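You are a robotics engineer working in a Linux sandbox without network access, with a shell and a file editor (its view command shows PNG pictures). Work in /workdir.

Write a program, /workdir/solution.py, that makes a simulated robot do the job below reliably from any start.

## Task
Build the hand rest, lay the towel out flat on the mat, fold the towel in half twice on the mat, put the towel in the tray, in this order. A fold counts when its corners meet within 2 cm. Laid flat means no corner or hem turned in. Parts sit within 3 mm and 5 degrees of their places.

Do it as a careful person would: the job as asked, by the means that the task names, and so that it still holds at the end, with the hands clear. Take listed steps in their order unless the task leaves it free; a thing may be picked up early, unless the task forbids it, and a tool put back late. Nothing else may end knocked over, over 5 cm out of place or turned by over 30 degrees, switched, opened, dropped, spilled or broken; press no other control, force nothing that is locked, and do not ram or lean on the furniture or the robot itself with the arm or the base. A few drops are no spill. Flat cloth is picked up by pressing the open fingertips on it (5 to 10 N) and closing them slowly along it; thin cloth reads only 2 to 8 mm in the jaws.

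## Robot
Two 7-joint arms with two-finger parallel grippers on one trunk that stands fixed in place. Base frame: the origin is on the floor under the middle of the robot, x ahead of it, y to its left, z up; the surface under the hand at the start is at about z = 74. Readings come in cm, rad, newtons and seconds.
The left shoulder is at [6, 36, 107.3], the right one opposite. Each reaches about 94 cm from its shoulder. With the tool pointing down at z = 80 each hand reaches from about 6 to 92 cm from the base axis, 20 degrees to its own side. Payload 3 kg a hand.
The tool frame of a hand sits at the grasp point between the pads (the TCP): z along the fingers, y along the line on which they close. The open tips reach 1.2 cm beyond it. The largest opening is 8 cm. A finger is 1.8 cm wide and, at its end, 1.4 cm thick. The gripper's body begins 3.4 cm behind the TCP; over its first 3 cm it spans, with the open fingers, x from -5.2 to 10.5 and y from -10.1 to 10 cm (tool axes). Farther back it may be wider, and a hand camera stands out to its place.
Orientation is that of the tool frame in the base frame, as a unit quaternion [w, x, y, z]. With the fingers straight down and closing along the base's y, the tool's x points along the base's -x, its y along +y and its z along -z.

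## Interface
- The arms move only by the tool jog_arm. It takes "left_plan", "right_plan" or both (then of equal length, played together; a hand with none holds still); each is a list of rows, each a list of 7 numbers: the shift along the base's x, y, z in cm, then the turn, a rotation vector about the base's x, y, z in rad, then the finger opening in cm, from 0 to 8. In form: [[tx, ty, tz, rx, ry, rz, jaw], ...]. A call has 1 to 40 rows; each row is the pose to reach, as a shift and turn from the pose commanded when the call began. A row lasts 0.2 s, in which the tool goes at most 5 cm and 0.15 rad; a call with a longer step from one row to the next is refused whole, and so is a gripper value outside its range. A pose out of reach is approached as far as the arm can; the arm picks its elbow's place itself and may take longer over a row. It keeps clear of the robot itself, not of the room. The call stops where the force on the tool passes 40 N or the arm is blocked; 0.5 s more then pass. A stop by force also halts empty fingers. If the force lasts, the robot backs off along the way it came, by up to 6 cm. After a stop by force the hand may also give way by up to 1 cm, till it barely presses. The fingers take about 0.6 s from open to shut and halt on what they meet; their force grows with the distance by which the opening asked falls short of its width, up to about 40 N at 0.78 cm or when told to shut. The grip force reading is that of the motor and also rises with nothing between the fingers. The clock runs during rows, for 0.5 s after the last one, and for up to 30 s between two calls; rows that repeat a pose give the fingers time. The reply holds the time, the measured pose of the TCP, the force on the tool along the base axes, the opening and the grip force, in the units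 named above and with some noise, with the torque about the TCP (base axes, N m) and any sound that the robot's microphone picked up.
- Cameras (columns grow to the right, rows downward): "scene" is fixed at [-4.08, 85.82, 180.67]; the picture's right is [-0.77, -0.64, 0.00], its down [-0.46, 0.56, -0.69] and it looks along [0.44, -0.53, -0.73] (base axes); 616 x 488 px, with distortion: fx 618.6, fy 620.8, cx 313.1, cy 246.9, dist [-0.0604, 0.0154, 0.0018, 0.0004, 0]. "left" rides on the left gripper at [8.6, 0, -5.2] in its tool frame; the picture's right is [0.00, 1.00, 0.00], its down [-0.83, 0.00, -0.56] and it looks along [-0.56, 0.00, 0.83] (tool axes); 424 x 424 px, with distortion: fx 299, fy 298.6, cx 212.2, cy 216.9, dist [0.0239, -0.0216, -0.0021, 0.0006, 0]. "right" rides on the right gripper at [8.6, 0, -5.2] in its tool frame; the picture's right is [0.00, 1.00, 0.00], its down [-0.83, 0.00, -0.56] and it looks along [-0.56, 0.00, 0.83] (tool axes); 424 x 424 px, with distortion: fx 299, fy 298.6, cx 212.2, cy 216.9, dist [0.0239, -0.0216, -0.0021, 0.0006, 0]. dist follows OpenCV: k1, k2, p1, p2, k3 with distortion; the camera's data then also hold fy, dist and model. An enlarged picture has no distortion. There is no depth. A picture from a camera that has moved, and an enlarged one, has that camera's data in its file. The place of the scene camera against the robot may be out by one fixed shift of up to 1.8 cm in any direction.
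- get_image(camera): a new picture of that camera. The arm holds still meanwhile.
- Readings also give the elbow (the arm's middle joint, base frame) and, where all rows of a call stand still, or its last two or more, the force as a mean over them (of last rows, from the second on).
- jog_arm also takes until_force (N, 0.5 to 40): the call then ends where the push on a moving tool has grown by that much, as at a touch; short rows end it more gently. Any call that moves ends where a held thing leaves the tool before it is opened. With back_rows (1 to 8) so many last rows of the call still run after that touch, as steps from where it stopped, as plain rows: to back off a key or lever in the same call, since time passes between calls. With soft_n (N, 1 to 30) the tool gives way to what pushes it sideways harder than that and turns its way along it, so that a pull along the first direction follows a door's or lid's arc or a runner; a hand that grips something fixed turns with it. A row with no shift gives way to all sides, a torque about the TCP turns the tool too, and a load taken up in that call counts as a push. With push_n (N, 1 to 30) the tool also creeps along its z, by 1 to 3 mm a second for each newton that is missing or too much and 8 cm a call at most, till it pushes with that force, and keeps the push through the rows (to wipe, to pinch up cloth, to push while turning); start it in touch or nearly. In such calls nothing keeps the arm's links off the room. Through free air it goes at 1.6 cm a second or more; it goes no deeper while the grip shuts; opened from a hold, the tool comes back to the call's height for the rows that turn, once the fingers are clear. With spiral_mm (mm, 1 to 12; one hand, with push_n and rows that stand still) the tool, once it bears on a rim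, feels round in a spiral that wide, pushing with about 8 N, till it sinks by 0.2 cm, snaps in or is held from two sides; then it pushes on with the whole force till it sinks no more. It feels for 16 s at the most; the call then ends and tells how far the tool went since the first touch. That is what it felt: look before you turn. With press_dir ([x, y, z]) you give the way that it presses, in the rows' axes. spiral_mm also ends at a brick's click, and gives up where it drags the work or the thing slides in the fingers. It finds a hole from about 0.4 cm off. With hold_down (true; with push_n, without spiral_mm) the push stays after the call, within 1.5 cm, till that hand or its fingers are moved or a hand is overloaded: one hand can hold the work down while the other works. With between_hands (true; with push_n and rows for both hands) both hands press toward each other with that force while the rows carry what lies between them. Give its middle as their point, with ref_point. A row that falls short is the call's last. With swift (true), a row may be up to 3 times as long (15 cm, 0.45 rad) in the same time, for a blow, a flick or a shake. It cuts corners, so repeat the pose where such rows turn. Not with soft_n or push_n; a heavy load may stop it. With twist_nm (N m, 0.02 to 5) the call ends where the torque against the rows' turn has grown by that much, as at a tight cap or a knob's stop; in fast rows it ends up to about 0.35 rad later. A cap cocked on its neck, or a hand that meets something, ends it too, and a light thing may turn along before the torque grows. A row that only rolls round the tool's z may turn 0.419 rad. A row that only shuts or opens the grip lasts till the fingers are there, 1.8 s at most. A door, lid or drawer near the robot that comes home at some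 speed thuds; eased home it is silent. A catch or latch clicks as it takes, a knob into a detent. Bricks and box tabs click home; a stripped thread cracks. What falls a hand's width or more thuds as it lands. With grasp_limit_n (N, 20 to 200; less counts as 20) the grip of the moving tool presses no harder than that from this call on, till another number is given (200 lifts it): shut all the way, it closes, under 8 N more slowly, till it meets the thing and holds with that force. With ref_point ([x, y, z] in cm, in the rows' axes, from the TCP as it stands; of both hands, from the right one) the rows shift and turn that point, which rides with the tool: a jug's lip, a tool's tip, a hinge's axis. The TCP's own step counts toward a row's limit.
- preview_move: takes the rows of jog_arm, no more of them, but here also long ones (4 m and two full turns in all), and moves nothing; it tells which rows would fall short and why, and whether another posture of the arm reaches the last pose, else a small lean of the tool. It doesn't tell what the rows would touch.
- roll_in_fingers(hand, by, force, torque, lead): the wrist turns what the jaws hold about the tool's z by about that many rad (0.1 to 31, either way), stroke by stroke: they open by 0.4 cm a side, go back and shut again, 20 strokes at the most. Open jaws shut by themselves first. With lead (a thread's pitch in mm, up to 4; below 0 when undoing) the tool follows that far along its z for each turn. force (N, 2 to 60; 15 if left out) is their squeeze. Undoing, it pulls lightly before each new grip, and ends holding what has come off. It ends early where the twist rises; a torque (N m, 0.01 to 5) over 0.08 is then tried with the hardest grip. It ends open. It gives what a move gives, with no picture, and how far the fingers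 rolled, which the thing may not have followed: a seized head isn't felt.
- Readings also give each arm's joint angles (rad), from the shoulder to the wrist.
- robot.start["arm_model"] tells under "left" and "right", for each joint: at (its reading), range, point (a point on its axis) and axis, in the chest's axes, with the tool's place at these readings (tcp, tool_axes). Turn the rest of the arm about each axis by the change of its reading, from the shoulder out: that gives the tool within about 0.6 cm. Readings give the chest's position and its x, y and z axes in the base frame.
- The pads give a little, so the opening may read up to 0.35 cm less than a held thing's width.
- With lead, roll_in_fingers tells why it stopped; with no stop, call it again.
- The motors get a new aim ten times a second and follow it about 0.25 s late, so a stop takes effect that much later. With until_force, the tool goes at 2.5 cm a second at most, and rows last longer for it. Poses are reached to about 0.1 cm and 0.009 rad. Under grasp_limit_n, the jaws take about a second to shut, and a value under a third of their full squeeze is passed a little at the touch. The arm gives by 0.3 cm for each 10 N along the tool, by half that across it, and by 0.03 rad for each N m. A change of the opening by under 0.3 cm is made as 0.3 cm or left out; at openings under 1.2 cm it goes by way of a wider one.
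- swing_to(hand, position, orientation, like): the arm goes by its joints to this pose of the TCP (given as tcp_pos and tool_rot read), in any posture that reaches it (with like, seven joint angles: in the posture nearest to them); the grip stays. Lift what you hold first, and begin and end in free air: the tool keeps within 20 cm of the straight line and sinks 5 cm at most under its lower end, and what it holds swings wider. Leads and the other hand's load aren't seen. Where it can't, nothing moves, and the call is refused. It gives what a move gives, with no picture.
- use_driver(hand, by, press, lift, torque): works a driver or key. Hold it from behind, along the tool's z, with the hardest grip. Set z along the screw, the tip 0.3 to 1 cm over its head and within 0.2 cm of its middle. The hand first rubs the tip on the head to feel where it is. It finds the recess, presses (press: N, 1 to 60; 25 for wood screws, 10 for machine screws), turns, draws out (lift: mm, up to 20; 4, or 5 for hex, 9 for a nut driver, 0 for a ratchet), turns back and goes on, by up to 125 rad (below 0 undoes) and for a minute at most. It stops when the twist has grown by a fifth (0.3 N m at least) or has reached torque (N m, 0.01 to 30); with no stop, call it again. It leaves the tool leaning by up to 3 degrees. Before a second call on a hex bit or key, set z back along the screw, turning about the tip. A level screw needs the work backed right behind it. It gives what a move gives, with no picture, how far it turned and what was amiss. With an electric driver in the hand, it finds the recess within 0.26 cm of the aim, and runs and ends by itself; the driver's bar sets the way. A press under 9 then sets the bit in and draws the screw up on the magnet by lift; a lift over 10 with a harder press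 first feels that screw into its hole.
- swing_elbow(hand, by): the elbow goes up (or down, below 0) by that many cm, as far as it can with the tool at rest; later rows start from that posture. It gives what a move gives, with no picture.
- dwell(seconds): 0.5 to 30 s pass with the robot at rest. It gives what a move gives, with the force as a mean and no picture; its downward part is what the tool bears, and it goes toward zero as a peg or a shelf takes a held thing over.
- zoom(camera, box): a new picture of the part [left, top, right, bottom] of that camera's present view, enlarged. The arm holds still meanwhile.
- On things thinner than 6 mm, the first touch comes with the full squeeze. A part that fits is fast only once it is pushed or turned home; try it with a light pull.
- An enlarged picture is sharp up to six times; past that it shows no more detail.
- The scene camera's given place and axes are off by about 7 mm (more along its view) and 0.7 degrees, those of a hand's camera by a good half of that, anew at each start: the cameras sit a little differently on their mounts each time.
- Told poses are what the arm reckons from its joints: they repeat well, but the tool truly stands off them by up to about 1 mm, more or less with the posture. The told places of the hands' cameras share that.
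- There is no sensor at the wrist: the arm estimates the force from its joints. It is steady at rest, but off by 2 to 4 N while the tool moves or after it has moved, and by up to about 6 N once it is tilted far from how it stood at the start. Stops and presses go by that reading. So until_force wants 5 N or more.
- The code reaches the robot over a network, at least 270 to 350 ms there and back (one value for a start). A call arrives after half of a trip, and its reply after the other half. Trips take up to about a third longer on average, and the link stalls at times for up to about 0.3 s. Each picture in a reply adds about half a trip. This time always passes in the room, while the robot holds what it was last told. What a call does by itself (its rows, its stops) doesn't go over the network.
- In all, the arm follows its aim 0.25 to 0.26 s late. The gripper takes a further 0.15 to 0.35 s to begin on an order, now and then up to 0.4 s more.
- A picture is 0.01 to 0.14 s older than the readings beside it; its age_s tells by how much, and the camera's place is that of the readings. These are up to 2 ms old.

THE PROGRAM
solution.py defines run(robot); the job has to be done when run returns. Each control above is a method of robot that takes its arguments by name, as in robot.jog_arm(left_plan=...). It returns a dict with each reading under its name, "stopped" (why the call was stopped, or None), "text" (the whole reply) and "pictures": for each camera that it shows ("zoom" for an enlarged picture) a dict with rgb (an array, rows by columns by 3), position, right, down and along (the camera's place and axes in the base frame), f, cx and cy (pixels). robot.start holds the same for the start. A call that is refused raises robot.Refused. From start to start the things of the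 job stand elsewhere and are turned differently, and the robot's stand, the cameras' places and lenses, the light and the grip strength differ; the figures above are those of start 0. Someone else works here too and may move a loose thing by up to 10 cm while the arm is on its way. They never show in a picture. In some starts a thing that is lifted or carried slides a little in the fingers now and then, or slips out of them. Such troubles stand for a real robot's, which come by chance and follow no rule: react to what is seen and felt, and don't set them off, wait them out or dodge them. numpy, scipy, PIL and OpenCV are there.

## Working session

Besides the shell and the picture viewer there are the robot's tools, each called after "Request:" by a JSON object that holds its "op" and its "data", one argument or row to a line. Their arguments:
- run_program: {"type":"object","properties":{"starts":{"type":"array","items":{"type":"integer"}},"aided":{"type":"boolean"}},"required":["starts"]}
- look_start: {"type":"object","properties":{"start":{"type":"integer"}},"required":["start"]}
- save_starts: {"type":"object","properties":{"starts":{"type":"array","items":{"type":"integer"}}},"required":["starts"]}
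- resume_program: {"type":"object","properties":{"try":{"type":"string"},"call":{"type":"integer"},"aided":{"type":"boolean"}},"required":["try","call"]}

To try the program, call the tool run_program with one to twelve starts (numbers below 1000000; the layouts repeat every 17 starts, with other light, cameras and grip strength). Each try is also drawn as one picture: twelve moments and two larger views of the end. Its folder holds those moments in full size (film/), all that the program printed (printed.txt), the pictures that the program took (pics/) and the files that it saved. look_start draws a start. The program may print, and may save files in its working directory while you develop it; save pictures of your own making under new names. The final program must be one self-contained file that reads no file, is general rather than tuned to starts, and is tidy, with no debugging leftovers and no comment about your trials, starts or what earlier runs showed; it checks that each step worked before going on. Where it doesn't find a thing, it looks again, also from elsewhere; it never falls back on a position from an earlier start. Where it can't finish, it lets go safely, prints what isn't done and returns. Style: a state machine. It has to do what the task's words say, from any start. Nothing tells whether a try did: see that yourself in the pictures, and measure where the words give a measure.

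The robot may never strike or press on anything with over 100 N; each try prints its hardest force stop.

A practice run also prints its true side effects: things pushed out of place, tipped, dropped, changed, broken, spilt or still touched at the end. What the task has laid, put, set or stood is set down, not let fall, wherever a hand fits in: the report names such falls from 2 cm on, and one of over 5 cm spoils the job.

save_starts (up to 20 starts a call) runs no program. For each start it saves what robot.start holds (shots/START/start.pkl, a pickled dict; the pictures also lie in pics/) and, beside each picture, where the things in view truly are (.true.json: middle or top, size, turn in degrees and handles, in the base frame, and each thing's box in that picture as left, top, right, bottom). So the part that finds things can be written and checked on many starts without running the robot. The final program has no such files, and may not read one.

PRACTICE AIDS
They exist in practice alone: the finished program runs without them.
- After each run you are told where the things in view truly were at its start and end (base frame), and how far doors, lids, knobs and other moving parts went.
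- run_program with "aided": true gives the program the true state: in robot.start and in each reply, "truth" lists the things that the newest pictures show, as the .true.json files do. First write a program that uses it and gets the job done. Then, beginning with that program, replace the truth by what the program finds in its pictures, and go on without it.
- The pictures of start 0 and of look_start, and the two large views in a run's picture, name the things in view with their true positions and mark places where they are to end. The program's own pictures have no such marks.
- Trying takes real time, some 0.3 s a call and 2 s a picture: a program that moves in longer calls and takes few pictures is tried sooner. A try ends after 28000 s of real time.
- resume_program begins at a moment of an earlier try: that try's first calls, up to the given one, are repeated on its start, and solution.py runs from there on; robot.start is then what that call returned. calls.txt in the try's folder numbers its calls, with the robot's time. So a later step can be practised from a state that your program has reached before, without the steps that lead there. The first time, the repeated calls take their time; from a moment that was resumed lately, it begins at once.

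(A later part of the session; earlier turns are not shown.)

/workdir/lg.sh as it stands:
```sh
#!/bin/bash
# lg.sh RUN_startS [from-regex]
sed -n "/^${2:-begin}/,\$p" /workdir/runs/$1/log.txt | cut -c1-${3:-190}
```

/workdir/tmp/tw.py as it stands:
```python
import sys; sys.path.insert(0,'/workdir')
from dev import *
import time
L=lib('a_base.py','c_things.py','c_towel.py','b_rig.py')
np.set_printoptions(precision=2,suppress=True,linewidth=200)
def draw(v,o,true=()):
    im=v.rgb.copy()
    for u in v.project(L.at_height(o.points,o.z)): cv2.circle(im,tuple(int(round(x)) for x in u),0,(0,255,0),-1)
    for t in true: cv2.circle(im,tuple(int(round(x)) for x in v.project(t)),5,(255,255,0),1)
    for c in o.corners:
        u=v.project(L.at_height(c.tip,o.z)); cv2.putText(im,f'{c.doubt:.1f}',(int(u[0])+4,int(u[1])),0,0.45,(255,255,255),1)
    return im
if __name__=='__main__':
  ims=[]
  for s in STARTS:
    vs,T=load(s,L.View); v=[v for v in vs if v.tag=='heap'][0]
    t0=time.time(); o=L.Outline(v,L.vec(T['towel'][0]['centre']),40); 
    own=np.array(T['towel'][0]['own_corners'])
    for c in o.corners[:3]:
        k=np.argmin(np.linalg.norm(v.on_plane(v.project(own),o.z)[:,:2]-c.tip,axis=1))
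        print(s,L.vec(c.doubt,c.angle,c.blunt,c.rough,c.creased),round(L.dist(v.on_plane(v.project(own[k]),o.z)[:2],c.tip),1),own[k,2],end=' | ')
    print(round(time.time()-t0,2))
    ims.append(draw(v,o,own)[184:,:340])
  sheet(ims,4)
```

```bash
cd /workdir && cat src/a_base.py src/c_towel.py
```

```text
import copy
import math
from dataclasses import dataclass
from functools import partial
from itertools import product, zip_longest

import cv2
import numpy as np
from scipy import ndimage, optimize
from scipy.spatial.transform import Rotation

HANDS = ("left", "right")
SIDE = {"left": 1.0, "right": -1.0}
OTHER = {"left": "right", "right": "left"}
UP = np.array([0.0, 0.0, 1.0])
TABLE = 74.0

# The arm, and the hand in tool axes; lengths are in cm throughout.
SHOULDER = {hand: np.array([6.0, 36.0 * side, 107.3]) for hand, side in SIDE.items()}
STRETCH = (22.5, 70.5)
WRIST_BEHIND, WRIST_ASIDE = 20.7, 8.8
TIP = 1.2
CAMERA_AT = np.array([8.6, 0.0, -5.2])
CAMERA_TILT = 0.597
CAMERA_AXES = np.array([[0.0, 1.0, 0.0], [-0.827, 0.0, -0.562], [-0.562, 0.0, 0.827]]).T

# Colours as log(red / green) and log(blue / green), with the table top as grey.
COLOURS = {"grey": (0.0, 0.0), "salmon": (0.28, -0.04), "teal": (-0.28, 0.02), "pink": (0.58, 0.2),
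           "purple": (0.22, 0.4), "wood": (0.22, -0.33), "brass": (0.3, -0.8)}
USUAL_CAST = (-0.01, 0.045)


# ---------------------------------------------------------------- geometry

def vec(*parts):
    """Joins numbers and sequences into one float vector."""
    return np.concatenate([np.atleast_1d(np.asarray(p, float)) for p in parts])


def unit(v):
    v = np.asarray(v, float)
    return v / np.maximum(np.linalg.norm(v, axis=-1, keepdims=True), 1e-9)


def dist(a, b):
    return float(np.linalg.norm(np.asarray(a, float) - np.asarray(b, float)))


def heading(angle):
    return np.array([math.cos(angle), math.sin(angle)])


def bearing(v):
    return math.atan2(v[1], v[0])


def across(v):
    """The plane vector turned a quarter turn to the left."""
    return np.array([-v[1], v[0]])


def wrap(angle, period=2 * math.pi):
    return (angle + period / 2) % period - period / 2


def turn(rotvec):
    return Rotation.from_rotvec(rotvec).as_matrix()


def rotvec(matrix):
    return Rotation.from_matrix(matrix).as_rotvec()


def tool_rot(yaw=0.0, pitch=0.0, roll=0.0):
    """Fingers down, closing across the direction yaw. Pitch swings the tips along yaw, roll to its left."""
    down = np.diag([-1.0, 1.0, -1.0])
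    return turn([0, 0, yaw]) @ turn([0, -pitch, 0]) @ turn([roll, 0, 0]) @ down


def place(points, pose):
    """Points of a thing in the base frame. Its pose is x, y, z, yaw and perhaps a slope along its length."""
    (c, s), (level, rise) = heading(pose[3]), heading(pose[4] if len(pose) > 4 else 0.0)
    axes = np.array([[c * level, s * level, rise], [-s, c, 0], [-c * rise, -s * rise, level]])
    return np.asarray(points, float) @ axes + pose[:3]


def compose(first, second):
    return vec(place(second[:3], first), first[3] + second[3])


def invert(pose):
    return vec(place(-pose[:3], vec(0, 0, 0, -pose[3])), -pose[3])


def at_height(xy, z):
    xy = np.asarray(xy, float)[..., :2]
    return np.concatenate([xy, np.full_like(xy[..., :1], z)], -1)


def box(xs, ys, zs):
    return np.array([(x, y, z) for x in xs for y in ys for z in zs], float)


# ---------------------------------------------------------------- pictures

class View:
    """A picture without distortion, sorted into colours, and the camera that took it."""

    def __init__(self, picture, cast=USUAL_CAST):
        rgb = np.ascontiguousarray(picture["rgb"])
        self.pos = np.array(picture["position"], float)
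        axes = np.array([picture["right"], picture["down"], picture["along"]], float).T
        self.rot = Rotation.from_matrix(axes).as_matrix()
        self.f = np.array([picture["f"], picture.get("fy", picture["f"])], float)
        self.c = np.array([picture["cx"], picture["cy"]], float)
        self.clear = np.ones(rgb.shape[:2], np.float32)
        if picture.get("dist") is not None:
            k = np.array([[self.f[0], 0, self.c[0]], [0, self.f[1], self.c[1]], [0, 0, 1]])
            maps = cv2.initUndistortRectifyMap(k, np.array(picture["dist"], float), None, k,
                                               rgb.shape[1::-1], cv2.CV_32FC1)
            rgb = cv2.remap(rgb, *maps, cv2.INTER_CUBIC, borderMode=cv2.BORDER_REPLICATE)
            self.clear = cv2.remap(self.clear, *maps, cv2.INTER_NEAREST)
        self.rgb = rgb
        self.light = np.log(cv2.GaussianBlur(rgb.astype(np.float32), (0, 0), 0.8) + 4)
        self.sort(cast)

    def sort(self, cast):
        self.chroma = self.light[..., [0, 2]] - self.light[..., 1:2] - np.float32(cast)
        centres = np.array(list(COLOURS.values()), np.float32)
        self.labels = np.argmax(self.chroma @ centres.T - (centres ** 2).sum(1) / 2, -1)

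    def mask(self, *colours):
        return np.isin(self.labels, [list(COLOURS).index(c) for c in colours]).astype(np.float32)

    def hide_fingers(self, opening):
        for side in (-1, 1):
            finger = np.vstack([box((-1.1, 1.1), (-0.2, 1.6), (TIP + 0.2,)), box((-1.4, 1.4), (-0.2, 2.4), (-1.5,)),
                                box((-1.6, 1.6), (0.0, 3.2), (-4.5,))])
            finger[:, 1] = side * (finger[:, 1] + opening / 2)
            self.hide(self.pos + (finger - CAMERA_AT) @ CAMERA_AXES @ self.rot.T)

    def hide(self, solid):
        """Marks what a convex solid covers as not seen."""
        cv2.fillConvexPoly(self.clear, cv2.convexHull(np.int32(np.round(self.project(solid)))), 0)

    def remounted(self, error):
        """The same picture, its camera shifted and turned by an error given in the camera's axes."""
        view = copy.copy(self)
        view.pos, view.rot = self.pos + self.rot @ error[:3], self.rot @ turn(error[3:])
        return view

    def depth(self, points):
        return np.maximum((np.asarray(points, float) - self.pos) @ self.rot[:, 2], 0.5)

    def project(self, points):
        local = (np.asarray(points, float) - self.pos) @ self.rot
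        return local[..., :2] / np.maximum(local[..., 2:], 0.5) * self.f + self.c

    def rays(self, pixels):
        flat = (np.asarray(pixels, float) - self.c) / self.f
        return np.concatenate([flat, np.ones_like(flat[..., :1])], -1) @ self.rot.T

    def on_plane(self, pixels, z):
        rays = self.rays(pixels)
        return self.pos + rays * (z - self.pos[2]) / np.minimum(rays[..., 2:], -1e-3)

    def pick(self, image, pixels):
        """The image's values at the pixels; NaN where the camera sees nothing."""
        where = np.moveaxis(pixels[..., ::-1], -1, 0)
        seen = ndimage.map_coordinates(self.clear, where, order=0) > 0
        return np.where(seen, ndimage.map_coordinates(image, where, order=1), np.nan)

    def sample(self, points, *colours):
        return self.pick(self.mask(*colours), self.project(points))


# ---------------------------------------------------------------- seeing the towel

TOWEL = 29.5
LAYER = 0.43


@dataclass(eq=False)
class Corner:
    """A pointed place of the towel's outline. The less its doubt, the likelier it is one of the towel's own."""
    tip: np.ndarray
    inward: np.ndarray
    angle: float
    blunt: float
    rough: float
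    creased: float
    view: View

    @property
    def doubt(self):
        return math.hypot((self.angle - 1.5) / 0.3, self.blunt / 0.4, self.rough / 0.08, self.creased / 0.06)


def straight_line(points):
    """The middle of some points, their direction from the first to the last, and their scatter about it."""
    middle = points.mean(0)
    _, spread, axes = np.linalg.svd(points - middle, full_matrices=False)
    return middle, axes[0] * np.sign(axes[0] @ (points[-1] - points[0])), spread[1] / math.sqrt(len(points))


class Outline:
    """The edge of the towel in one picture, taken to lie at the height z, as points in counter-clockwise order."""

    STEP = 0.2

    def __init__(self, view, middle, radius, z=MAT_TOP + LAYER):
        grid = Grid(middle[:2] - radius, middle[:2] + radius, 0.12)
        self.view, self.z = view, z
        cover = view.sample(at_height(grid.xy, z), "purple")
        cloth = cv2.GaussianBlur(np.nan_to_num(cover), (0, 0), 1.0) > 0.5
        contours = cv2.findContours(np.uint8(cloth), cv2.RETR_EXTERNAL, cv2.CHAIN_APPROX_NONE)[0]
        cells = max(contours, key=cv2.contourArea, default=np.zeros((1, 1, 2), np.int32))
        self.area = cv2.contourArea(cells) * grid.cell ** 2
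        if self.area < 8:
            raise Setback("the towel is not to be seen")
        cells = cells[:, 0, ::-1]
        points = ndimage.gaussian_filter1d(grid.xy[tuple(cells.T)], 1.0, axis=0, mode="wrap")
        hidden = ndimage.binary_dilation(np.isnan(cover), iterations=3, border_value=1)[tuple(cells.T)]
        run = np.cumsum(np.linalg.norm(points - np.roll(points, 1, 0), axis=1))
        along = np.arange(0, run[-1], self.STEP)
        self.points = np.stack([np.interp(along, run, c, period=run[-1]) for c in points.T], -1)
        self.hidden = np.interp(along, run, hidden, period=run[-1]) > 0
        moments = cv2.moments(np.float32(self.points))
        self.middle = np.array([moments["m10"], moments["m01"]]) / moments["m00"]
        self.corners = self.find_corners()

    def depth(self, point):
        """How far inside the outline a point lies."""
        return cv2.pointPolygonTest(np.float32(self.points), (float(point[0]), float(point[1])), True)

    def span(self, point):
        """How far from a point the towel reaches."""
        return float(np.linalg.norm(self.points - point, axis=1).max())

    def find_corners(self):
        span = int(2.0 / self.STEP)
        ahead, behind = (unit(np.roll(self.points, k, 0) - self.points) for k in (-span, span))
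        angles = np.arctan2((across(ahead.T).T * behind).sum(1), (ahead * behind).sum(1)) % (2 * math.pi)
        sharpest = (angles == ndimage.minimum_filter1d(angles, 2 * span - 1, mode="wrap")) & (angles < 2.3)
        seen = ~ndimage.maximum_filter1d(self.hidden, 2 * span + 1, mode="wrap")
        return sorted((self.corner_at(k) for k in np.flatnonzero(sharpest & seen)), key=lambda corner: corner.doubt)

    def corner_at(self, index):
        steps = np.arange(int(0.7 / self.STEP), int(3.6 / self.STEP))
        (one, first, scatter), (two, second, other) = (
            straight_line(self.points.take(index + way * steps, 0, mode="wrap")) for way in (1, -1))
        meeting = one + first * np.linalg.lstsq(np.c_[first, -second], two - one, rcond=1e-3)[0][0]
        inward = unit(across(first - second))
        near = self.points.take(index + np.arange(-5, 6), 0, mode="wrap")
        tip = near[np.argmin(near @ inward)]
        weights = box(np.arange(0.6, 3.6, 0.25), np.arange(0.6, 3.6, 0.25), (1,))
        wedge = at_height(meeting + weights[:, :2] @ [first, second], self.z)
        light = np.nan_to_num(self.view.pick(self.view.light.mean(2), self.view.project(wedge)))
        creased = float(np.std(light - weights @ np.linalg.lstsq(weights, light, rcond=None)[0]))
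        return Corner(tip, inward, math.acos(np.clip(first @ second, -1, 1)), dist(tip, meeting),
                      max(scatter, other), creased, self.view)

    def corner_near(self, point, reach):
        return min((c for c in self.corners if dist(c.tip, point[:2]) < reach),
                   key=lambda c: dist(c.tip, point[:2]), default=None)

    def farthest(self, distances):
        """The corner, sharp or not, at the point for which the given number is greatest."""
        return self.corner_at(int(np.argmax(np.where(self.hidden, -np.inf, distances))))

    def tip_near(self, corner):
        """The same tip as a corner seen in another picture; None if no edge runs there."""
        gaps = np.linalg.norm(self.points - corner.tip, axis=1)
        if gaps[~self.hidden].min(initial=9) > 2.5:
            return None
        return self.corner_near(corner.tip, 2.0) or self.farthest(np.where(gaps < 2.5, -self.points @ corner.inward, -np.inf))

    def stray(self, start, end):
        """How far the outline strays from the straight line between two points."""
        return max(abs(self.depth(point)) for point in np.linspace(start, end, 20))

    def quad(self):
        """The outline's four main corners, counter-clockwise from the near right one."""
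        frame = cv2.boxPoints(cv2.minAreaRect(np.float32(self.points)))
        frame = sorted(frame, key=lambda point: bearing(point - self.middle))
        return [self.corner_near(point, 2.5) or self.farthest(self.points @ (point - self.middle)) for point in frame]


def sides(corners):
    """The lengths of the right, far, left and near side."""
    return np.array([dist(a.tip, b.tip) for a, b in zip(corners, corners[1:] + corners[:1])])


def lies_flat(outline):
    """Whether the outline is the whole square, with no corner or hem turned in."""
    corners = outline.quad()
    return (outline.area > 0.95 * TOWEL ** 2 and sides(corners).min() > TOWEL - 1.2
            and all(abs(c.angle - math.pi / 2) < 0.3 and c.blunt < 0.7 for c in corners)
            and all(outline.stray(a.tip, b.tip) < 1.1 for a, b in zip(corners, corners[1:] + corners[:1])))



class Packet:
    """The twice folded towel from above: its top corner, and the corners that stick out from under it."""

    STEP = 0.05
    STEPS = np.arange(-1.5, 8.0, STEP)

    def __init__(self, outline):
        _, far_right, far_left, near_left = (corner.tip for corner in outline.quad())
        ahead = unit(far_left - near_left + across(far_right - far_left))
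        self.axes = np.array([ahead, across(ahead)])
        local = outline.points @ self.axes.T
        self.tips = [outline.points[np.argmin(local @ way)] for way in ((1, 0.4), (1, 1), (0.4, 1))]
        origin = (self.tips @ self.axes.T).min(0)
        cells = origin + np.stack(np.meshgrid(self.STEPS, self.STEPS, indexing="ij"), -1)
        pixels = outline.view.project(at_height(cells @ self.axes, outline.z))
        light = np.nan_to_num(outline.view.pick(outline.view.light.mean(2), pixels))
        slant, inset = self.innermost_edge(light, 2.2, 6.0)
        other, depth = self.innermost_edge(light.T, inset + 0.8, 4.0)
        self.top = (origin + np.linalg.solve([[1, -other], [-slant, 1]], [depth, inset])) @ self.axes

    def innermost_edge(self, light, start, reach):
        """The slope and offset of the last line of light or shade that runs down a 3 cm strip of rows."""
        steps = self.STEPS
        rows = np.abs(steps - min(start, 4.5) - 1.5) < 1.5
        change = np.abs(ndimage.gaussian_filter(light, (8, 1.5), order=(0, 1)))[rows] / self.STEP
        sharp = (change > max(0.25, 8 * np.median(change[:, steps > 4]))) & (steps < reach)
        offsets = np.where(sharp, steps, 0).max(1)
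        slope = float(np.clip(np.median(offsets[30:] - offsets[:-30]) / (30 * self.STEP), -0.25, 0.25))
        return slope, float(np.median(offsets - slope * steps[rows]))
```

```bash
cd /workdir && cat src/d_rest.py
```

```text
# ---------------------------------------------------------------- the workplace

class Bench:
    """What the two jobs share: the robot, the mat that it goes by, and the idle arm's place."""

    def __init__(self, robot):
        self.rig = Rig(robot)
        self.mat = None
        self.mat_measured = False

    def on_mat(self, x, y, z=MAT_TOP):
        """The point that lies so far ahead and to the left of the mat's middle."""
        return at_height(place(vec(x, y, 0), self.mat), z)

    def resting(self, pose):
        """The pose as it is, or set exactly on the table or the mat if it is about that low and level."""
        if pose[2] > TABLE + 0.7 or abs(pose[4]) > 0.06:
            return pose
        on_mat = np.abs(place(pose[:3], invert(self.mat))[:2]).max() < MAT.width / 2
        return vec(pose[:2], MAT_TOP if on_mat else TABLE, pose[3], 0)

    def parked(self, hand):
        side = SIDE[hand]
        return vec(33, side * max(52, side * self.mat[1] + 50), 110), tool_rot(), 8.0

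    def park(self, hand):
        """Gets an arm out of the other one's way."""
        if dist(self.rig.pos(hand), self.parked(hand)[0]) > 3:
            self.rig.rise(hand, 98)
            self.rig.go(hand, *self.parked(hand))
        if self.rig.drift(hand) > 0.45:
            self.rig.unwind(hand)

    def make_way(self, hand):
        """Readies one arm to work alone."""
        self.park(OTHER[hand])
        if self.rig.drift(hand) > 0.8:
            self.park(hand)

    def spot_mat(self):
        """Where the mat lies, roughly, by its colour in all three cameras."""
        grid = Grid((20, -50), (90, 50), 1.0)
        views = [self.rig.look(hand) for hand in HANDS]
        views.append(View(self.rig.call("get_image", camera="scene")["pictures"]["scene"]))
        seen = np.fmax.reduce([view.sample(at_height(grid.xy, MAT_TOP), "salmon") for view in views]) > 0.5
        seen = ndimage.binary_opening(seen, iterations=2)
        middle = np.median(grid.xy[seen], 0) if seen.sum() > 100 else (self.rig.pos("left") + self.rig.pos("right"))[:2] / 2
        self.mat = vec(middle, TABLE, 0)

    def calibrate(self, hand):
        """Measures the mat, and with it how the hand's camera really sits and tints."""
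        rig, side = self.rig, SIDE[hand]
        self.make_way(hand)
        rig.mount[hand], rig.cast[hand] = np.zeros(6), USUAL_CAST
        views = [rig.look_at(hand, self.on_mat(-2, 3 * side), 44)]
        guesses = search(views, MAT, Grid(self.mat[:2] - 40, self.mat[:2] + 40, 1.0))
        if not guesses:
            raise Setback("the mat is not to be seen")
        self.mat = vec(guesses[0][:3], wrap(guesses[0][3], math.pi / 2))
        rig.cast[hand] += np.median(views[0].chroma[views[0].mask("salmon") > 0], 0) - COLOURS["salmon"]
        views[0].sort(rig.cast[hand])
        for x, y, far, yaw, tilt in ((0, 0, 42, 0.9, 0.3), (-12, 10, 22, 0.6, 0.6), (-12, -8, 22, -1.4, 0.6),
                                     (0, 0, 42, -1.9, 0.3)):
            views.append(rig.look_at(hand, self.on_mat(x, y * side), far, yaw * side, tilt))
        rig.mount[hand], self.mat, miss = calibrate(views, self.mat)
        if miss > 0.1:
            raise Setback("the pictures of the mat disagree")
        self.mat_measured = True


# ---------------------------------------------------------------- the hand rest

# The heights over a part's bottom at which it can be held, the best first.
GRASP_HEIGHTS = {LEG: (4.0,), FALLEN_LEG: (1.5, 2.0), CRADLE: (2.0, 3.0), CUSHION: (2.4, 3.2)}
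CRUISE = TABLE + 17
SURVEY = ((0, 4, 0.0, 0.3), (-6, 30, 1.1, 0.55), (16, 32, 0.3, 0.45), (14, 30, -1.5, 0.55), (-7, 30, -1.5, 0.55))


def sits_at(kind, pose, seat):
    """Whether both ends of a part are down in its place."""
    ends = box((-kind.length / 2, kind.length / 2), (0,), (0,))
    seat = vec(seat[:3], pose[3] + wrap(seat[3] - pose[3], math.pi))
    off = place(ends, pose) - place(ends, seat)
    return np.abs(off[:, :2]).max() < 0.45 and np.abs(off[:, 2]).max() < 0.5


class Builder:
    """The states that put the hand rest together, with the left hand."""

    hand = "left"

    def __init__(self, bench):
        self.bench, self.rig = bench, bench.rig
        self.foot = None
        self.parts = []
        self.capped = False
        self.framed = False
        self.held = None
        self.pitch = 0.0
        self.setbacks = 0

    # ---- what is where

    def obstacles(self, but=None):
        return np.vstack([top_points(kind, pose) for kind, pose in self.parts if pose is not but])

    def begin(self):
        self.bench.spot_mat()
        self.bench.calibrate(self.hand)
        return self.survey

    def survey(self):
        """Finds every part anew, and so sees what the last step did and which comes next."""
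        rig, bench = self.rig, self.bench
        bench.make_way(self.hand)
        rig.rise(self.hand, CRUISE + 5)
        shift = (self.setbacks + 1) % 3 - 1
        views = [rig.look_at(self.hand, bench.on_mat(x + 3 * shift, y - 4 * shift), 38, yaw - 0.2 * shift, tilt)
                 for x, y, yaw, tilt in SURVEY]
        grid = Grid(bench.mat[:2] + (-20, -22), bench.mat[:2] + (34, 46), 0.4)

        def found(kind, *seats, hints=()):
            pose = find(views, kind, grid, [TABLE] + [TABLE + seat[2] for seat in seats], hints)
            if pose is None:
                raise Setback(f"the {kind.name} is not to be seen")
            self.note("found", kind, pose, "")
            return bench.resting(pose)

        cushion = found(CUSHION, CUSHION_SEAT)
        self.framed = self.framed or self.capped and find(views, FRAME, grid, least=0.7) is not None
        cradle = None if self.framed else found(CRADLE, CRADLE_SEAT)
        top = cushion if self.framed else cradle
        raised = top[2] > TABLE + 5
        foot = found(FRAME if self.framed or raised else FOOT, hints=[vec(top[:2], TABLE, top[3])] * int(raised))
        self.foot = vec(foot[:2], TABLE, wrap(foot[3] + math.pi / 2, math.pi) - math.pi / 2)
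        self.framed = self.framed or sits_at(CRADLE, cradle, compose(self.foot, CRADLE_SEAT))
        self.parts = [(FRAME if self.framed or raised else FOOT, self.foot), (CUSHION, cushion)]
        if self.framed:
            if sits_at(CUSHION, cushion, compose(self.foot, CUSHION_SEAT)):
                return None
            return partial(self.set_cushion if self.staged(cushion) else self.stage, CUSHION, cushion)
        self.parts.append((CRADLE, cradle))
        legs = [] if raised else find_legs(views, grid)[:2]
        fallen = None if raised or len(legs) == 2 else find_fallen_leg(views, grid, legs)
        self.parts += [(LEG, leg) for leg in legs] + [(FALLEN_LEG, fallen)] * (fallen is not None)
        for k, p in self.parts[3:]: self.note("found", k, p, "")
        return self.choose(cushion, cradle, legs, fallen)

    def staged(self, pose):
        return pose[1] < self.bench.mat[1] + 7 and pose[2] < TABLE + 0.8 and abs(pose[4]) < 0.05

    def choose(self, cushion, cradle, legs, fallen):
        """The long parts go onto the mat first: beside the foot, the hand could not get at them later."""
        waiting = [(kind, pose) for kind, pose in ((CUSHION, cushion), (CRADLE, cradle)) if not self.staged(pose)]
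        if waiting and fallen is None:
            return partial(self.stage, *max(waiting, key=lambda part: part[1][2] - 0.2 * part[1][1]))
        seats = [compose(self.foot, seat) for seat in LEG_SEATS]
        loose = [leg for leg in legs if all(dist(leg[:3], seat[:3]) > 0.7 for seat in seats)]
        free = [k for k in (0, 1) if all(dist(leg[:3], seats[k][:3]) > 0.7 for leg in legs)]
        if not free:
            return partial(self.set_cradle, CRADLE, cradle)
        if fallen is not None and (not loose or fallen[2] > TABLE + 0.6 or waiting):
            return partial(self.raise_leg, FALLEN_LEG, fallen)
        if not loose:
            raise Setback("a leg is not to be seen")
        leg = min(loose, key=lambda pose: dist(pose[:2], self.foot[:2]))
        peg = max(free, key=lambda k: min((dist(seats[k][:2], p[:2]) for p in loose if p is not leg), default=0))
        return partial(self.set_leg, leg, LEG_SEATS[peg])

    def measure(self, kind, pose):
        """Looks at a thing from close by; a setback if it is no longer there."""
        rig, hand = self.rig, self.hand
        rig.rise(hand, CRUISE)
        middle = pose[:3] + UP * min(kind.height, 3.0)
        around = place(box((-kind.length / 2 - 2, kind.length / 2 + 2), (-kind.width / 2 - 2, kind.width / 2 + 2),
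                           (0, kind.height + 1)), pose)
        if kind is LEG:
            views, free = [rig.look_at(hand, middle, 22, yaw, 0.7, around) for yaw in (0.5, -1.0)], range(3)
        elif kind is FALLEN_LEG:
            views, free = [rig.look_at(hand, middle, 22, yaw, 0.5, around) for yaw in (0.8, -0.5, -1.8)], range(5)
        else:
            views, free = [rig.look_at(hand, middle, 26, -2.0 if self.staged(vec(pose, 0)) else 0.0, 0.0, around)], (0, 1, 3)
        guesses = [pose] + [compose(pose, vec(-0.8, 0, 0, math.pi))] * (kind is FALLEN_LEG)
        found, support = max((fit(views, kind, guess, free) for guess in guesses), key=lambda f: f[1])
        self.note("measure", kind, found, support)
        if support < (0.35 if kind is FALLEN_LEG else 0.55):
            raise Setback(f"the {kind.name} is not where it was")
        return self.bench.resting(found)

    # ---- handling

    def grasp_for(self, kind, pose, obstacles):
        """The hand's pose and opening for a part: as central, deep and wide as the things around it allow."""
        if kind is LEG:
            yaws = np.arange(-1.5, 0.8, 0.25)
            outward = bearing(pose[:3] - SHOULDER[self.hand])
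            ways = [(0.0, yaw) for yaw in yaws if not self.pitch or abs(yaw - outward) < 0.55]
        else:
            shifts = (-0.4, -1.6, 0.8) if kind is FALLEN_LEG else (0, -1.5, 1.5, -3, 3, -5, 5)
            ways = [(shift, wrap(pose[3] + 0.85, math.pi) - 0.85) for shift in shifts]

        options = []
        for (shift, yaw), height, left, right in product(ways, GRASP_HEIGHTS[kind], (0.9, 0.3), (0.9, 0.3)):
            grasp = vec(place(vec(shift, 0, height), pose) + vec(across(heading(yaw)), 0) * (left - right) / 2, yaw)
            opening = kind.width + left + right
            room = min(hand_clearance(grasp, opening, obstacles), 0.6)
            options.append((0.25 * abs(shift) + 0.3 * abs(yaw) + height - left - right - 5 * room, grasp, opening))
        return min(options, key=lambda option: option[0])[1:]

    def shut_on(self, kind):
        opening = self.rig.jaw[self.hand]
        self.rig.grip(self.hand, 0.0)
        self.note("grip", kind, np.zeros(3), self.rig.width(self.hand))
        if not kind.width - 0.7 < self.rig.width(self.hand) < kind.width + 0.3:
            self.rig.grip(self.hand, opening)
            raise Setback(f"the {kind.name} is not between the fingers")

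    def take(self, kind, seen):
        """Picks a loose part up; a leg close to the shoulder with the wrist leaning away from it."""
        rig, hand = self.rig, self.hand
        pose = self.measure(kind, seen)
        self.pitch = -0.45 if kind is LEG and dist(pose[:2], SHOULDER[hand][:2]) < 32 else 0.0
        grasp, opening = self.grasp_for(kind, pose, self.obstacles(seen))
        rig.go(hand, vec(grasp[:2], max(CRUISE - 3, grasp[2] + 7)), tool_rot(grasp[3], self.pitch), opening)
        rig.settle(hand, grasp[:3] + 4.5 * UP, tool_rot(grasp[3], self.pitch))
        again, support = fit([rig.look(hand)], kind, pose)
        self.note("again", kind, again, support)
        if support < 0.25 or abs(place(again[:3], invert(grasp))[1]) > (opening - kind.width) / 2:
            raise Setback(f"the {kind.name} has been moved")
        if rig.follow({hand: [(grasp[:3],)]}, 0.5, until_force=8):
            if kind is not FALLEN_LEG or rig.pos(hand)[2] > grasp[2] + 1.2:
                raise Setback(f"the fingers met something on the way to the {kind.name}")
            rig.go(hand, rig.pos(hand) + 0.3 * UP)
        self.shut_on(kind)
        grip = compose(invert(rig.pose(hand)), pose)
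        facing = math.pi * round(grip[3] / math.pi) if kind is FALLEN_LEG else 0.0
        self.held = kind, vec(0 if kind is LEG else grip[0], 0, grip[2], facing)
        self.parts = [part for part in self.parts if part[1] is not seen]

    def carry(self, target, above):
        """Takes the held part to so far above a pose, low but clear of what lies on the way. Returns the hand's goal."""
        rig, hand = self.rig, self.hand
        kind, grip = self.held
        start, goal, obstacles = rig.pose(hand), compose(target, invert(grip)), self.obstacles()
        goal[3] = split_rot(hand, tool_rot(goal[3]))[0]
        count = 2 + int(max(dist(start[:2], goal[:2]), 12 * abs(goal[3] - start[3])) / 1.5)
        way = np.linspace(start, goal, count)
        for pose in way:
            local = np.abs(place(obstacles, invert(compose(pose, grip))))
            near = (local[:, 0] < kind.length / 2 + 1.0) & (local[:, 1] < kind.width / 2 + 1.0)
            pose[2] = max(MAT_TOP + 0.4, obstacles[near, 2].max(initial=0) + 0.7) - grip[2]
            while hand_clearance(pose, kind.width, obstacles) < 0.5:
                pose[2] += 0.5
        way[0, 2], way[-1, 2] = max(way[0, 2], start[2] + 0.4), goal[2] + above
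        levels = np.maximum(way[1:, 2], way[:-1, 2])
        stations = [(vec(pose[:2], z), tool_rot(pose[3], self.pitch)) for k, z in enumerate(levels) for pose in way[k:k + 2]]
        rig.travel(2.0, **{hand: [s for k, s in enumerate(stations) if k == 0 or dist(s[0], stations[k - 1][0]) + dist(s[1], stations[k - 1][1]) > 0]})
        if rig.width(hand) < kind.width - 0.8:
            raise Setback(f"the {kind.name} has slipped out")
        return goal

    def release(self):
        self.rig.grip(self.hand, self.held[0].width + 1.4)
        self.held = None
        self.rig.go(self.hand, self.rig.pos(self.hand) + UP * 6, step=2.0)

    def free_spot(self, spots, length, width):
        """Of the given poses, the first around which so much room is free, or else the roomiest."""
        obstacles = self.obstacles()

        def room(spot):
            return min((np.abs(place(obstacles, invert(spot))[:, :2]) - (length / 2, width / 2)).max(1).min(), 4.0)

        return max(spots, key=room)

    def put_aside(self):
        """Sets the held part down where there is room."""
        kind, on_mat = self.held[0], self.bench.on_mat
        if kind in (LEG, FALLEN_LEG):
            spots = [vec(on_mat(x, y), 0) for x in (-7, -2, -11) for y in (26, 20, 32, 14)]
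            spot = self.free_spot(spots, 20, 16)
        else:
            spots = [vec(on_mat(x, y), -math.pi / 2) for y in (-2, -6, 2) for x in (4, -7, 9, -12)]
            spot = self.free_spot(spots, kind.length, kind.width)
        goal = self.carry(spot, 0.8)
        self.rig.lower(self.hand, goal[2] - 1.5)
        self.release()

    def seat(self, kind, target, depth):
        """Lowers the held part into its place, feeling for it if it stands on a rim."""
        rig, hand = self.rig, self.hand
        goal = self.carry(target, depth + 1.0)
        rig.settle(hand, goal[:3] + (depth + 0.8) * UP, tool_rot(goal[3], self.pitch))
        touched = rig.lower(hand, goal[2] - 0.8, 7.0)
        self.note("touch", None, rig.pose(hand) - goal, touched)
        if touched and rig.pos(hand)[2] > goal[2] + depth * 0.45:
            rig.jog({hand: [np.zeros(7)] * 3}, push_n=10, spiral_mm=4, press_dir=[0, 0, -1])
            self.note("spiral", None, rig.pose(hand) - goal, rig.read["stopped"])
        if not touched or abs(rig.pos(hand)[2] - goal[2]) > depth * 0.5:
            raise Setback(f"the {kind.name} does not go into its place")

    # ---- the steps

    def stage(self, kind, pose):
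        self.take(kind, pose)
        self.put_aside()
        return self.survey

    def set_leg(self, leg, seat):
        foot = self.measure(FOOT, self.foot)
        self.take(LEG, leg)
        self.seat(LEG, vec(compose(foot, seat)[:3], 0), 1.4)
        self.release()
        return self.survey

    def set_cradle(self, kind, pose):
        """Puts the cradle on the pins, and slides the frame away from the mat, where the hands need room."""
        rig, hand = self.rig, self.hand
        foot = self.measure(FOOT, self.foot)[:4]
        self.take(kind, pose)
        self.seat(kind, compose(foot, CRADLE_SEAT), 1.2)
        self.capped = True
        aside = vec(self.bench.on_mat(9, 38, TABLE + 0.1), -2.9)
        way = [compose(pose, compose(invert(foot), rig.pose(hand))) for pose in np.linspace(foot, aside, 21)[1:]]
        rig.travel(1.0, **{hand: [(pose[:3], tool_rot(pose[3])) for pose in way]})
        self.release()
        return self.survey

    def set_cushion(self, kind, pose):
        foot = self.measure(FRAME, self.foot)
        self.take(kind, pose)
        self.seat(kind, compose(foot, CUSHION_SEAT), 0.8)
        self.release()
        return self.survey

    def raise_leg(self, kind, seen):
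        """Stands a fallen leg up. It first has to lie in the open, with its pin away from the robot."""
        rig, hand = self.rig, self.hand
        room = np.abs(place(self.obstacles(seen), invert(seen[:4]))[:, :2] - (2, 0)) - (10, 11)
        if abs(wrap(seen[3])) > 0.5 or seen[2] > TABLE + 0.6 or room.max(1).min() < 0:
            return self.stage(kind, seen)
        pose = self.measure(kind, seen)
        if abs(wrap(pose[3])) > 0.6:
            return self.stage(kind, seen)
        lean, up = 0.87, 3.3
        lying, upright = tool_rot(pose[3], -lean), tool_rot(pose[3], math.pi / 2 - lean)
        grasp = place(vec(up - 2.9, 0, 1.6), pose[:4])
        rig.travel(3.0, **{hand: [(grasp + 10 * UP, lying, 4.8), (grasp + 2 * UP,)]})
        if rig.follow({hand: [(grasp,)]}, 0.4, until_force=8):
            rig.go(hand, rig.pos(hand) + 0.3 * UP)
        self.shut_on(kind)
        rig.travel(2.0, **{hand: [(grasp + 3.5 * UP,), (grasp + 4.5 * UP, upright)]})
        touched = rig.lower(hand, pose[2] + up - 0.8)
        self.note("stand", None, rig.pos(hand), touched)
        rig.travel(**{hand: [(None, None, 3.0), (None, None, 3.4), (None, None, 5.5), (None,), (None,)]})
        rig.go(hand, rig.pos(hand) - 8 * upright[:, 2], step=2.0)
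        self.bench.park(hand)
        rig.unwind(hand)
        return self.survey

    def recover(self):
        rig, hand = self.rig, self.hand
        self.setbacks += 1
        if self.held and rig.width(hand) > self.held[0].width - 0.8:
            rig.go(hand, rig.pos(hand) + UP * 2, step=1.0)
            self.put_aside()
        self.held = None
        self.bench.park(hand)
        rig.unwind(hand)
        return self.survey if self.bench.mat_measured else self.begin

    def note(self, *a):
        pass
```

```bash
cd /workdir; cat exp/g0.py; cat tmp/sv.py tmp/fv.py tmp/ov.py
```

```text
def setup(robot,mat,tray):
    bench=Bench(robot); bench.mat=vec(mat,74,0); rig=bench.rig; D=Dev(rig); f=Folder(bench); f.tray=vec(tray[:2],74,tray[2]); f.towel=bench.on_mat(-8,-8); f.note=D.tnote
    whole=dict(rgb=np.zeros((424,424,3)),f=299.,cx=212.,cy=216.); robot.start['pictures']=dict(left=whole,right=whole)
    return bench,rig,D,f
def own(D): return np.array(D.towel()['own_corners'])
class Rep:
    def __init__(s,D,ids=None):
        s.D=D; D.rig.look('left'); s.ids=np.argsort(own(D)[:,2]) if ids is None else ids
    def c(s): return own(s.D)[s.ids]
    def __call__(s,tag,hand='left',look=True):
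        rig=s.D.rig
        if look:
            m=vec(s.D.towel()['centre']); rig.rise(hand,CRUISE); rig.go(hand,jaw=8.0); rig.look_at(hand,m+vec(0,-3,0),28,-math.pi/2,0.0,m+box((-11,11),(-11,11),(0,)))
        else: rig.look(hand)
        C=s.c(); print(tag,C[0].round(1),*[(p-C[0]).round(1) for p in C[1:]],'max %.1f'%max(dist(a[:2],b[:2]) for a in C for b in C))
def drag(rig,a,d,h,jaw=0.0,yaw=-math.pi/2,hand='left'):
    p=vec(a[:2],MAT_TOP+TIP+h); q=p+vec(d,0)
    rig.travel(3.0,**{hand:[(p+6*UP,tool_rot(yaw),jaw),(p+2*UP,)]}); F0=rig.force(hand)
    rig.travel(0.7,**{hand:[(p,)]}); F=rig.force(hand); z=rig.pos(hand)[2]-MAT_TOP-TIP
    rig.travel(0.5,**{hand:[(q,)]}); print('   F',(F-F0).round(1),(rig.force(hand)-F0).round(1),round(z,2)); rig.go(hand,q+3*UP,step=1.0)
import sys; sys.path.insert(0,'/workdir'); sys.path.insert(0,'/workdir/tmp')
from tw import *
# sv.py cols size run:n,n,n ... : plain pictures by call number (nearest)
cols=int(sys.argv[1]); size=int(sys.argv[2]); ims=[]
for a in sys.argv[3:]:
    run,ns=a.split(':'); S=shots(L,run)
    for n in map(int,ns.split(',')):
        s=min(S,key=lambda s:abs(s['n']-n)); im=cv2.resize(pic(s['file'])['rgb'],(size,size),interpolation=cv2.INTER_AREA)
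        cv2.putText(im,f"{run[9:]}:{s['n']} {s['state']}",(3,14),0,0.5,(255,255,0),1); ims.append(im)
sheet(ims,cols)
import sys; sys.path.insert(0,'/workdir'); sys.path.insert(0,'/workdir/tmp')
from tw import *
# fv.py cols size states run... : crops round the towel
cols=int(sys.argv[1]); size=int(sys.argv[2]); states=sys.argv[3].split(','); ims=[]
for run in sys.argv[4:]:
    S=shots(L,run)
    for i,s in enumerate(S):
        if s['state'] in states and (i+1==len(S) or S[i+1]['state']!=s['state']):
            v=s.view(); t=[t for t in s['truth'] or [] if t['name']=='towel'][0]
            c=np.array(t['corners']); u=v.project(c); m=(u.min(0)+u.max(0))/2; h=np.ptp(u,axis=0).max()/2+14; k=size/(2*h)
            im=cv2.warpAffine(v.rgb,np.array([[k,0,size/2-k*m[0]],[0,k,size/2-k*m[1]]]),(size,size),flags=cv2.INTER_CUBIC)
            for p in v.project(np.array(t['own_corners'])): cv2.circle(im,tuple(int(x) for x in (p-m)*k+size/2),2,(0,255,0),-1)
            cv2.putText(im,f"{run[9:]}:{s['n']} {s['state'][6:]}",(3,14),0,0.5,(255,255,0),1); ims.append(im)
sheet(ims,cols)
import sys; sys.path.insert(0,'/workdir'); sys.path.insert(0,'/workdir/tmp')
from tw import *
# ov.py cols size run... : all overview pictures of the towel phase
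cols=int(sys.argv[1]); size=int(sys.argv[2]); ims=[]
for run in sys.argv[3:]:
    run,*rng=run.split(':'); lo,hi=map(int,(rng+['0','9999'][len(rng):]))
    for s in shots(L,run):
        if s['state'] in os.environ.get('ST','look_over').split(',') and lo<=s['n']<=hi and s['width']>7:
            v=s.view(); t=[t for t in s['truth'] or [] if t['name']=='towel']
            try: im=draw(v,L.Outline(v,v.on_plane(v.c,74.6),40),np.array(t[0]['own_corners']) if t else ())
            except L.Setback: im=v.rgb.copy()
            im=cv2.resize(im[:370,22:392],(size,size),interpolation=cv2.INTER_AREA)
            cv2.putText(im,f"{run[9:]}:{s['n']} {s['state'][:7]}",(3,14),0,0.5,(255,255,0),1); ims.append(im)
sheet(ims,cols)
```

```bash
cd /workdir && ./lg.sh 033_start9 fold_once 150 | head -60; for r in runs/033_start*; do echo "== $r"; awk '/^[a-z_]+ [0-9]/{s=$1} /STOP/{print s, $0}' $r/log.txt | cut -c1-130 | grep -v "row [3-9]\|row 1[0-9]" ; done | head -90
```

```text
fold_once 250 539.2 q3 0.454 0.541
  256 pinched  [58.98  5.28 76.74] ('left', 0.39, 45.0) 
  261 pinched  [ 59.66 -19.05  76.83] ('right', 0.44, 27.1) 
check_once 263 583.9 q3 0.801 -0.119
  268 outline area 460 open 0.52 len  sides [14.54 30.13 15.09 29.92] (d1.0 e13.8) (d1.0 e0.0) (d1.2 e0.2) (d1.3 e14.5)
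      own [[32.7, 8.1, 74.5], [31.8, 7.2, 76.2], [33.7, -22.1, 75.3], [33.4, -21.4, 74.5]]
      gaps [ 0.3 -0.7  0.8] [-0.9 -0.9  1.7]
fold_twice 268 594.1 q3 -0.342 -0.049
  275 pinched  [39.13  5.07 77.16] ('left', 0.58, 30.8) 
SETBACK 276 the pinch did not take the edge
recover 276 619.5 q3 1.002 -0.028
check_once 278 624.2 q3 0.066 -0.028
  280 outline area 458 open 0.52 len  sides [14.35 30.28 14.47 30.  ] (d1.0 e12.8) (d1.1 e0.4) (d1.2 e14.5) (d1.3 e0.2)
      own [[33.3, 8.1, 74.5], [32.1, 7.3, 76.1], [33.7, -22.1, 75.3], [33.4, -21.4, 74.5]]
      gaps [ 0.3 -0.7  0.8] [-1.2 -0.8  1.6]
fold_twice 280 627.5 q3 0.07 0.833
  286 pinched  [39.13  5.02 77.21] ('left', 0.61, 23.3) 
SETBACK 287 the pinch did not take the edge
recover 287 659.9 q3 1.461 -0.017
check_once 290 672.1 q3 0.0 -0.017
  292 outline area 457 open 0.52 len  sides [14.36 30.26 14.36 30.08] (d1.0 e12.8) (d1.2 e0.2) (d1.2 e14.5) (d1.3 e0.2)
      own [[33.3, 8.1, 74.5], [32.1, 7.3, 76.1], [33.7, -22.1, 75.3], [33.4, -21.4, 74.5]]
      gaps [ 0.3 -0.7  0.8] [-1.2 -0.8  1.6]
fold_twice 292 676.2 q3 0.0 0.843
  298 pinched  [39.08  5.12 77.23] ('left', 0.61, 24.4) 
SETBACK 299 the pinch did not take the edge
recover 299 708.6 q3 1.482 -0.01
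check_once 302 719.5 q3 -0.005 -0.01
  304 outline area 457 open 0.52 len  sides [14.49 30.14 14.31 30.14] (d1.0 e12.8) (d1.0 e0.0) (d1.3 e14.5) (d1.3 e0.1)
      own [[33.3, 8.1, 74.5], [32.1, 7.3, 76.1], [33.7, -22.1, 75.3], [33.4, -21.4, 74.5]]
      gaps [ 0.3 -0.7  0.8] [-1.2 -0.8  1.6]
fold_twice 304 723.5 q3 -0.005 0.834
  310 pinched  [39.21  5.13 77.21] ('left', 0.61, 26.9) 
SETBACK 311 the pinch did not take the edge
recover 311 746.7 q3 1.47 -0.009
check_once 314 758.6 q3 0.003 -0.009
  316 outline area 459 open 0.52 len  sides [14.5  30.28 14.4  30.1 ] (d0.9 e12.9) (d1.1 e14.5) (d1.2 e0.2) (d1.2 e0.1)
      own [[33.2, 8.1, 74.5], [32.1, 7.3, 76.1], [33.7, -22.1, 75.3], [33.4, -21.4, 74.5]]
      gaps [ 0.3 -0.7  0.8] [-1.1 -0.8  1.6]
fold_twice 316 762.6 q3 0.003 0.841
  322 pinched  [39.13  5.2  77.18] ('left', 0.65, 24.1) 
SETBACK 323 the pinch did not take the edge
recover 323 790.4 q3 1.473 -0.005
check_once 326 800.2 q3 -0.002 -0.005
  328 outline area 458 open 0.52 len  sides [14.37 30.41 14.31 30.08] (d1.0 e14.5) (d1.1 e0.1) (d1.1 e12.8) (d1.3 e0.2)
      own [[33.2, 8.2, 74.5], [32.1, 7.3, 76.1], [33.7, -22.1, 75.3], [33.4, -21.4, 74.5]]
      gaps [ 0.3 -0.7  0.8] [-1.1 -0.9  1.6]
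fold_twice 328 803.5 q3 0.0 0.859
  334 pinched  [39.06  5.16 77.22] ('left', 0.66, 20.5) 
SETBACK 335 the pinch did not take the edge
recover 335 830.7 q3 1.473 0.007
check_once 338 841.5 q3 -0.005 0.007
  340 outline area 458 open 0.52 len  sides [14.53 30.3  14.31 30.17] (d1.0 e14.5) (d1.1 e0.0) (d1.1 e12.8) (d1.4 e0.1)
      own [[33.2, 8.2, 74.5], [32.0, 7.3, 76.1], [33.7, -22.1, 75.3], [33.4, -21.4, 74.5]]
      gaps [ 0.3 -0.7  0.8] [-1.2 -0.9  1.6]
fold_twice 340 845.6 q3 -0.003 0.845
  346 pinched  [39.1   5.22 77.25] ('left', 0.65, 26.4) 
SETBACK 347 the pinch did not take the edge
recover 347 870.1 q3 1.492 0.01
check_once 350 880.3 q3 0.016 0.01
== runs/033_start1
== runs/033_start10
fold_once    STOP 313 stopped in row 2 (right hand): the held thing left the tool; the commanded pose is now the measured one
fold_once    STOP 355 stopped in row 2 (right hand): the held thing left the tool; the commanded pose is now the measured one
== runs/033_start11
== runs/033_start12
lift    STOP 214 stopped in row 2 (right hand): the held thing left the tool; the commanded pose is now the measured one
regrasp    STOP 309 stopped in row 2 (left hand): the held thing left the tool; the commanded pose is now the measured one
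fold_once    STOP 372 stopped in row 2 (right hand): the held thing left the tool; the commanded pose is now the measured one
== runs/033_start15
== runs/033_start16
lay_out    STOP 269 stopped in row 24 (right hand): the held thing left the tool; the commanded pose is now the measured one
== runs/033_start2
== runs/033_start3
== runs/033_start4
== runs/033_start7
== runs/033_start8
== runs/033_start9
```

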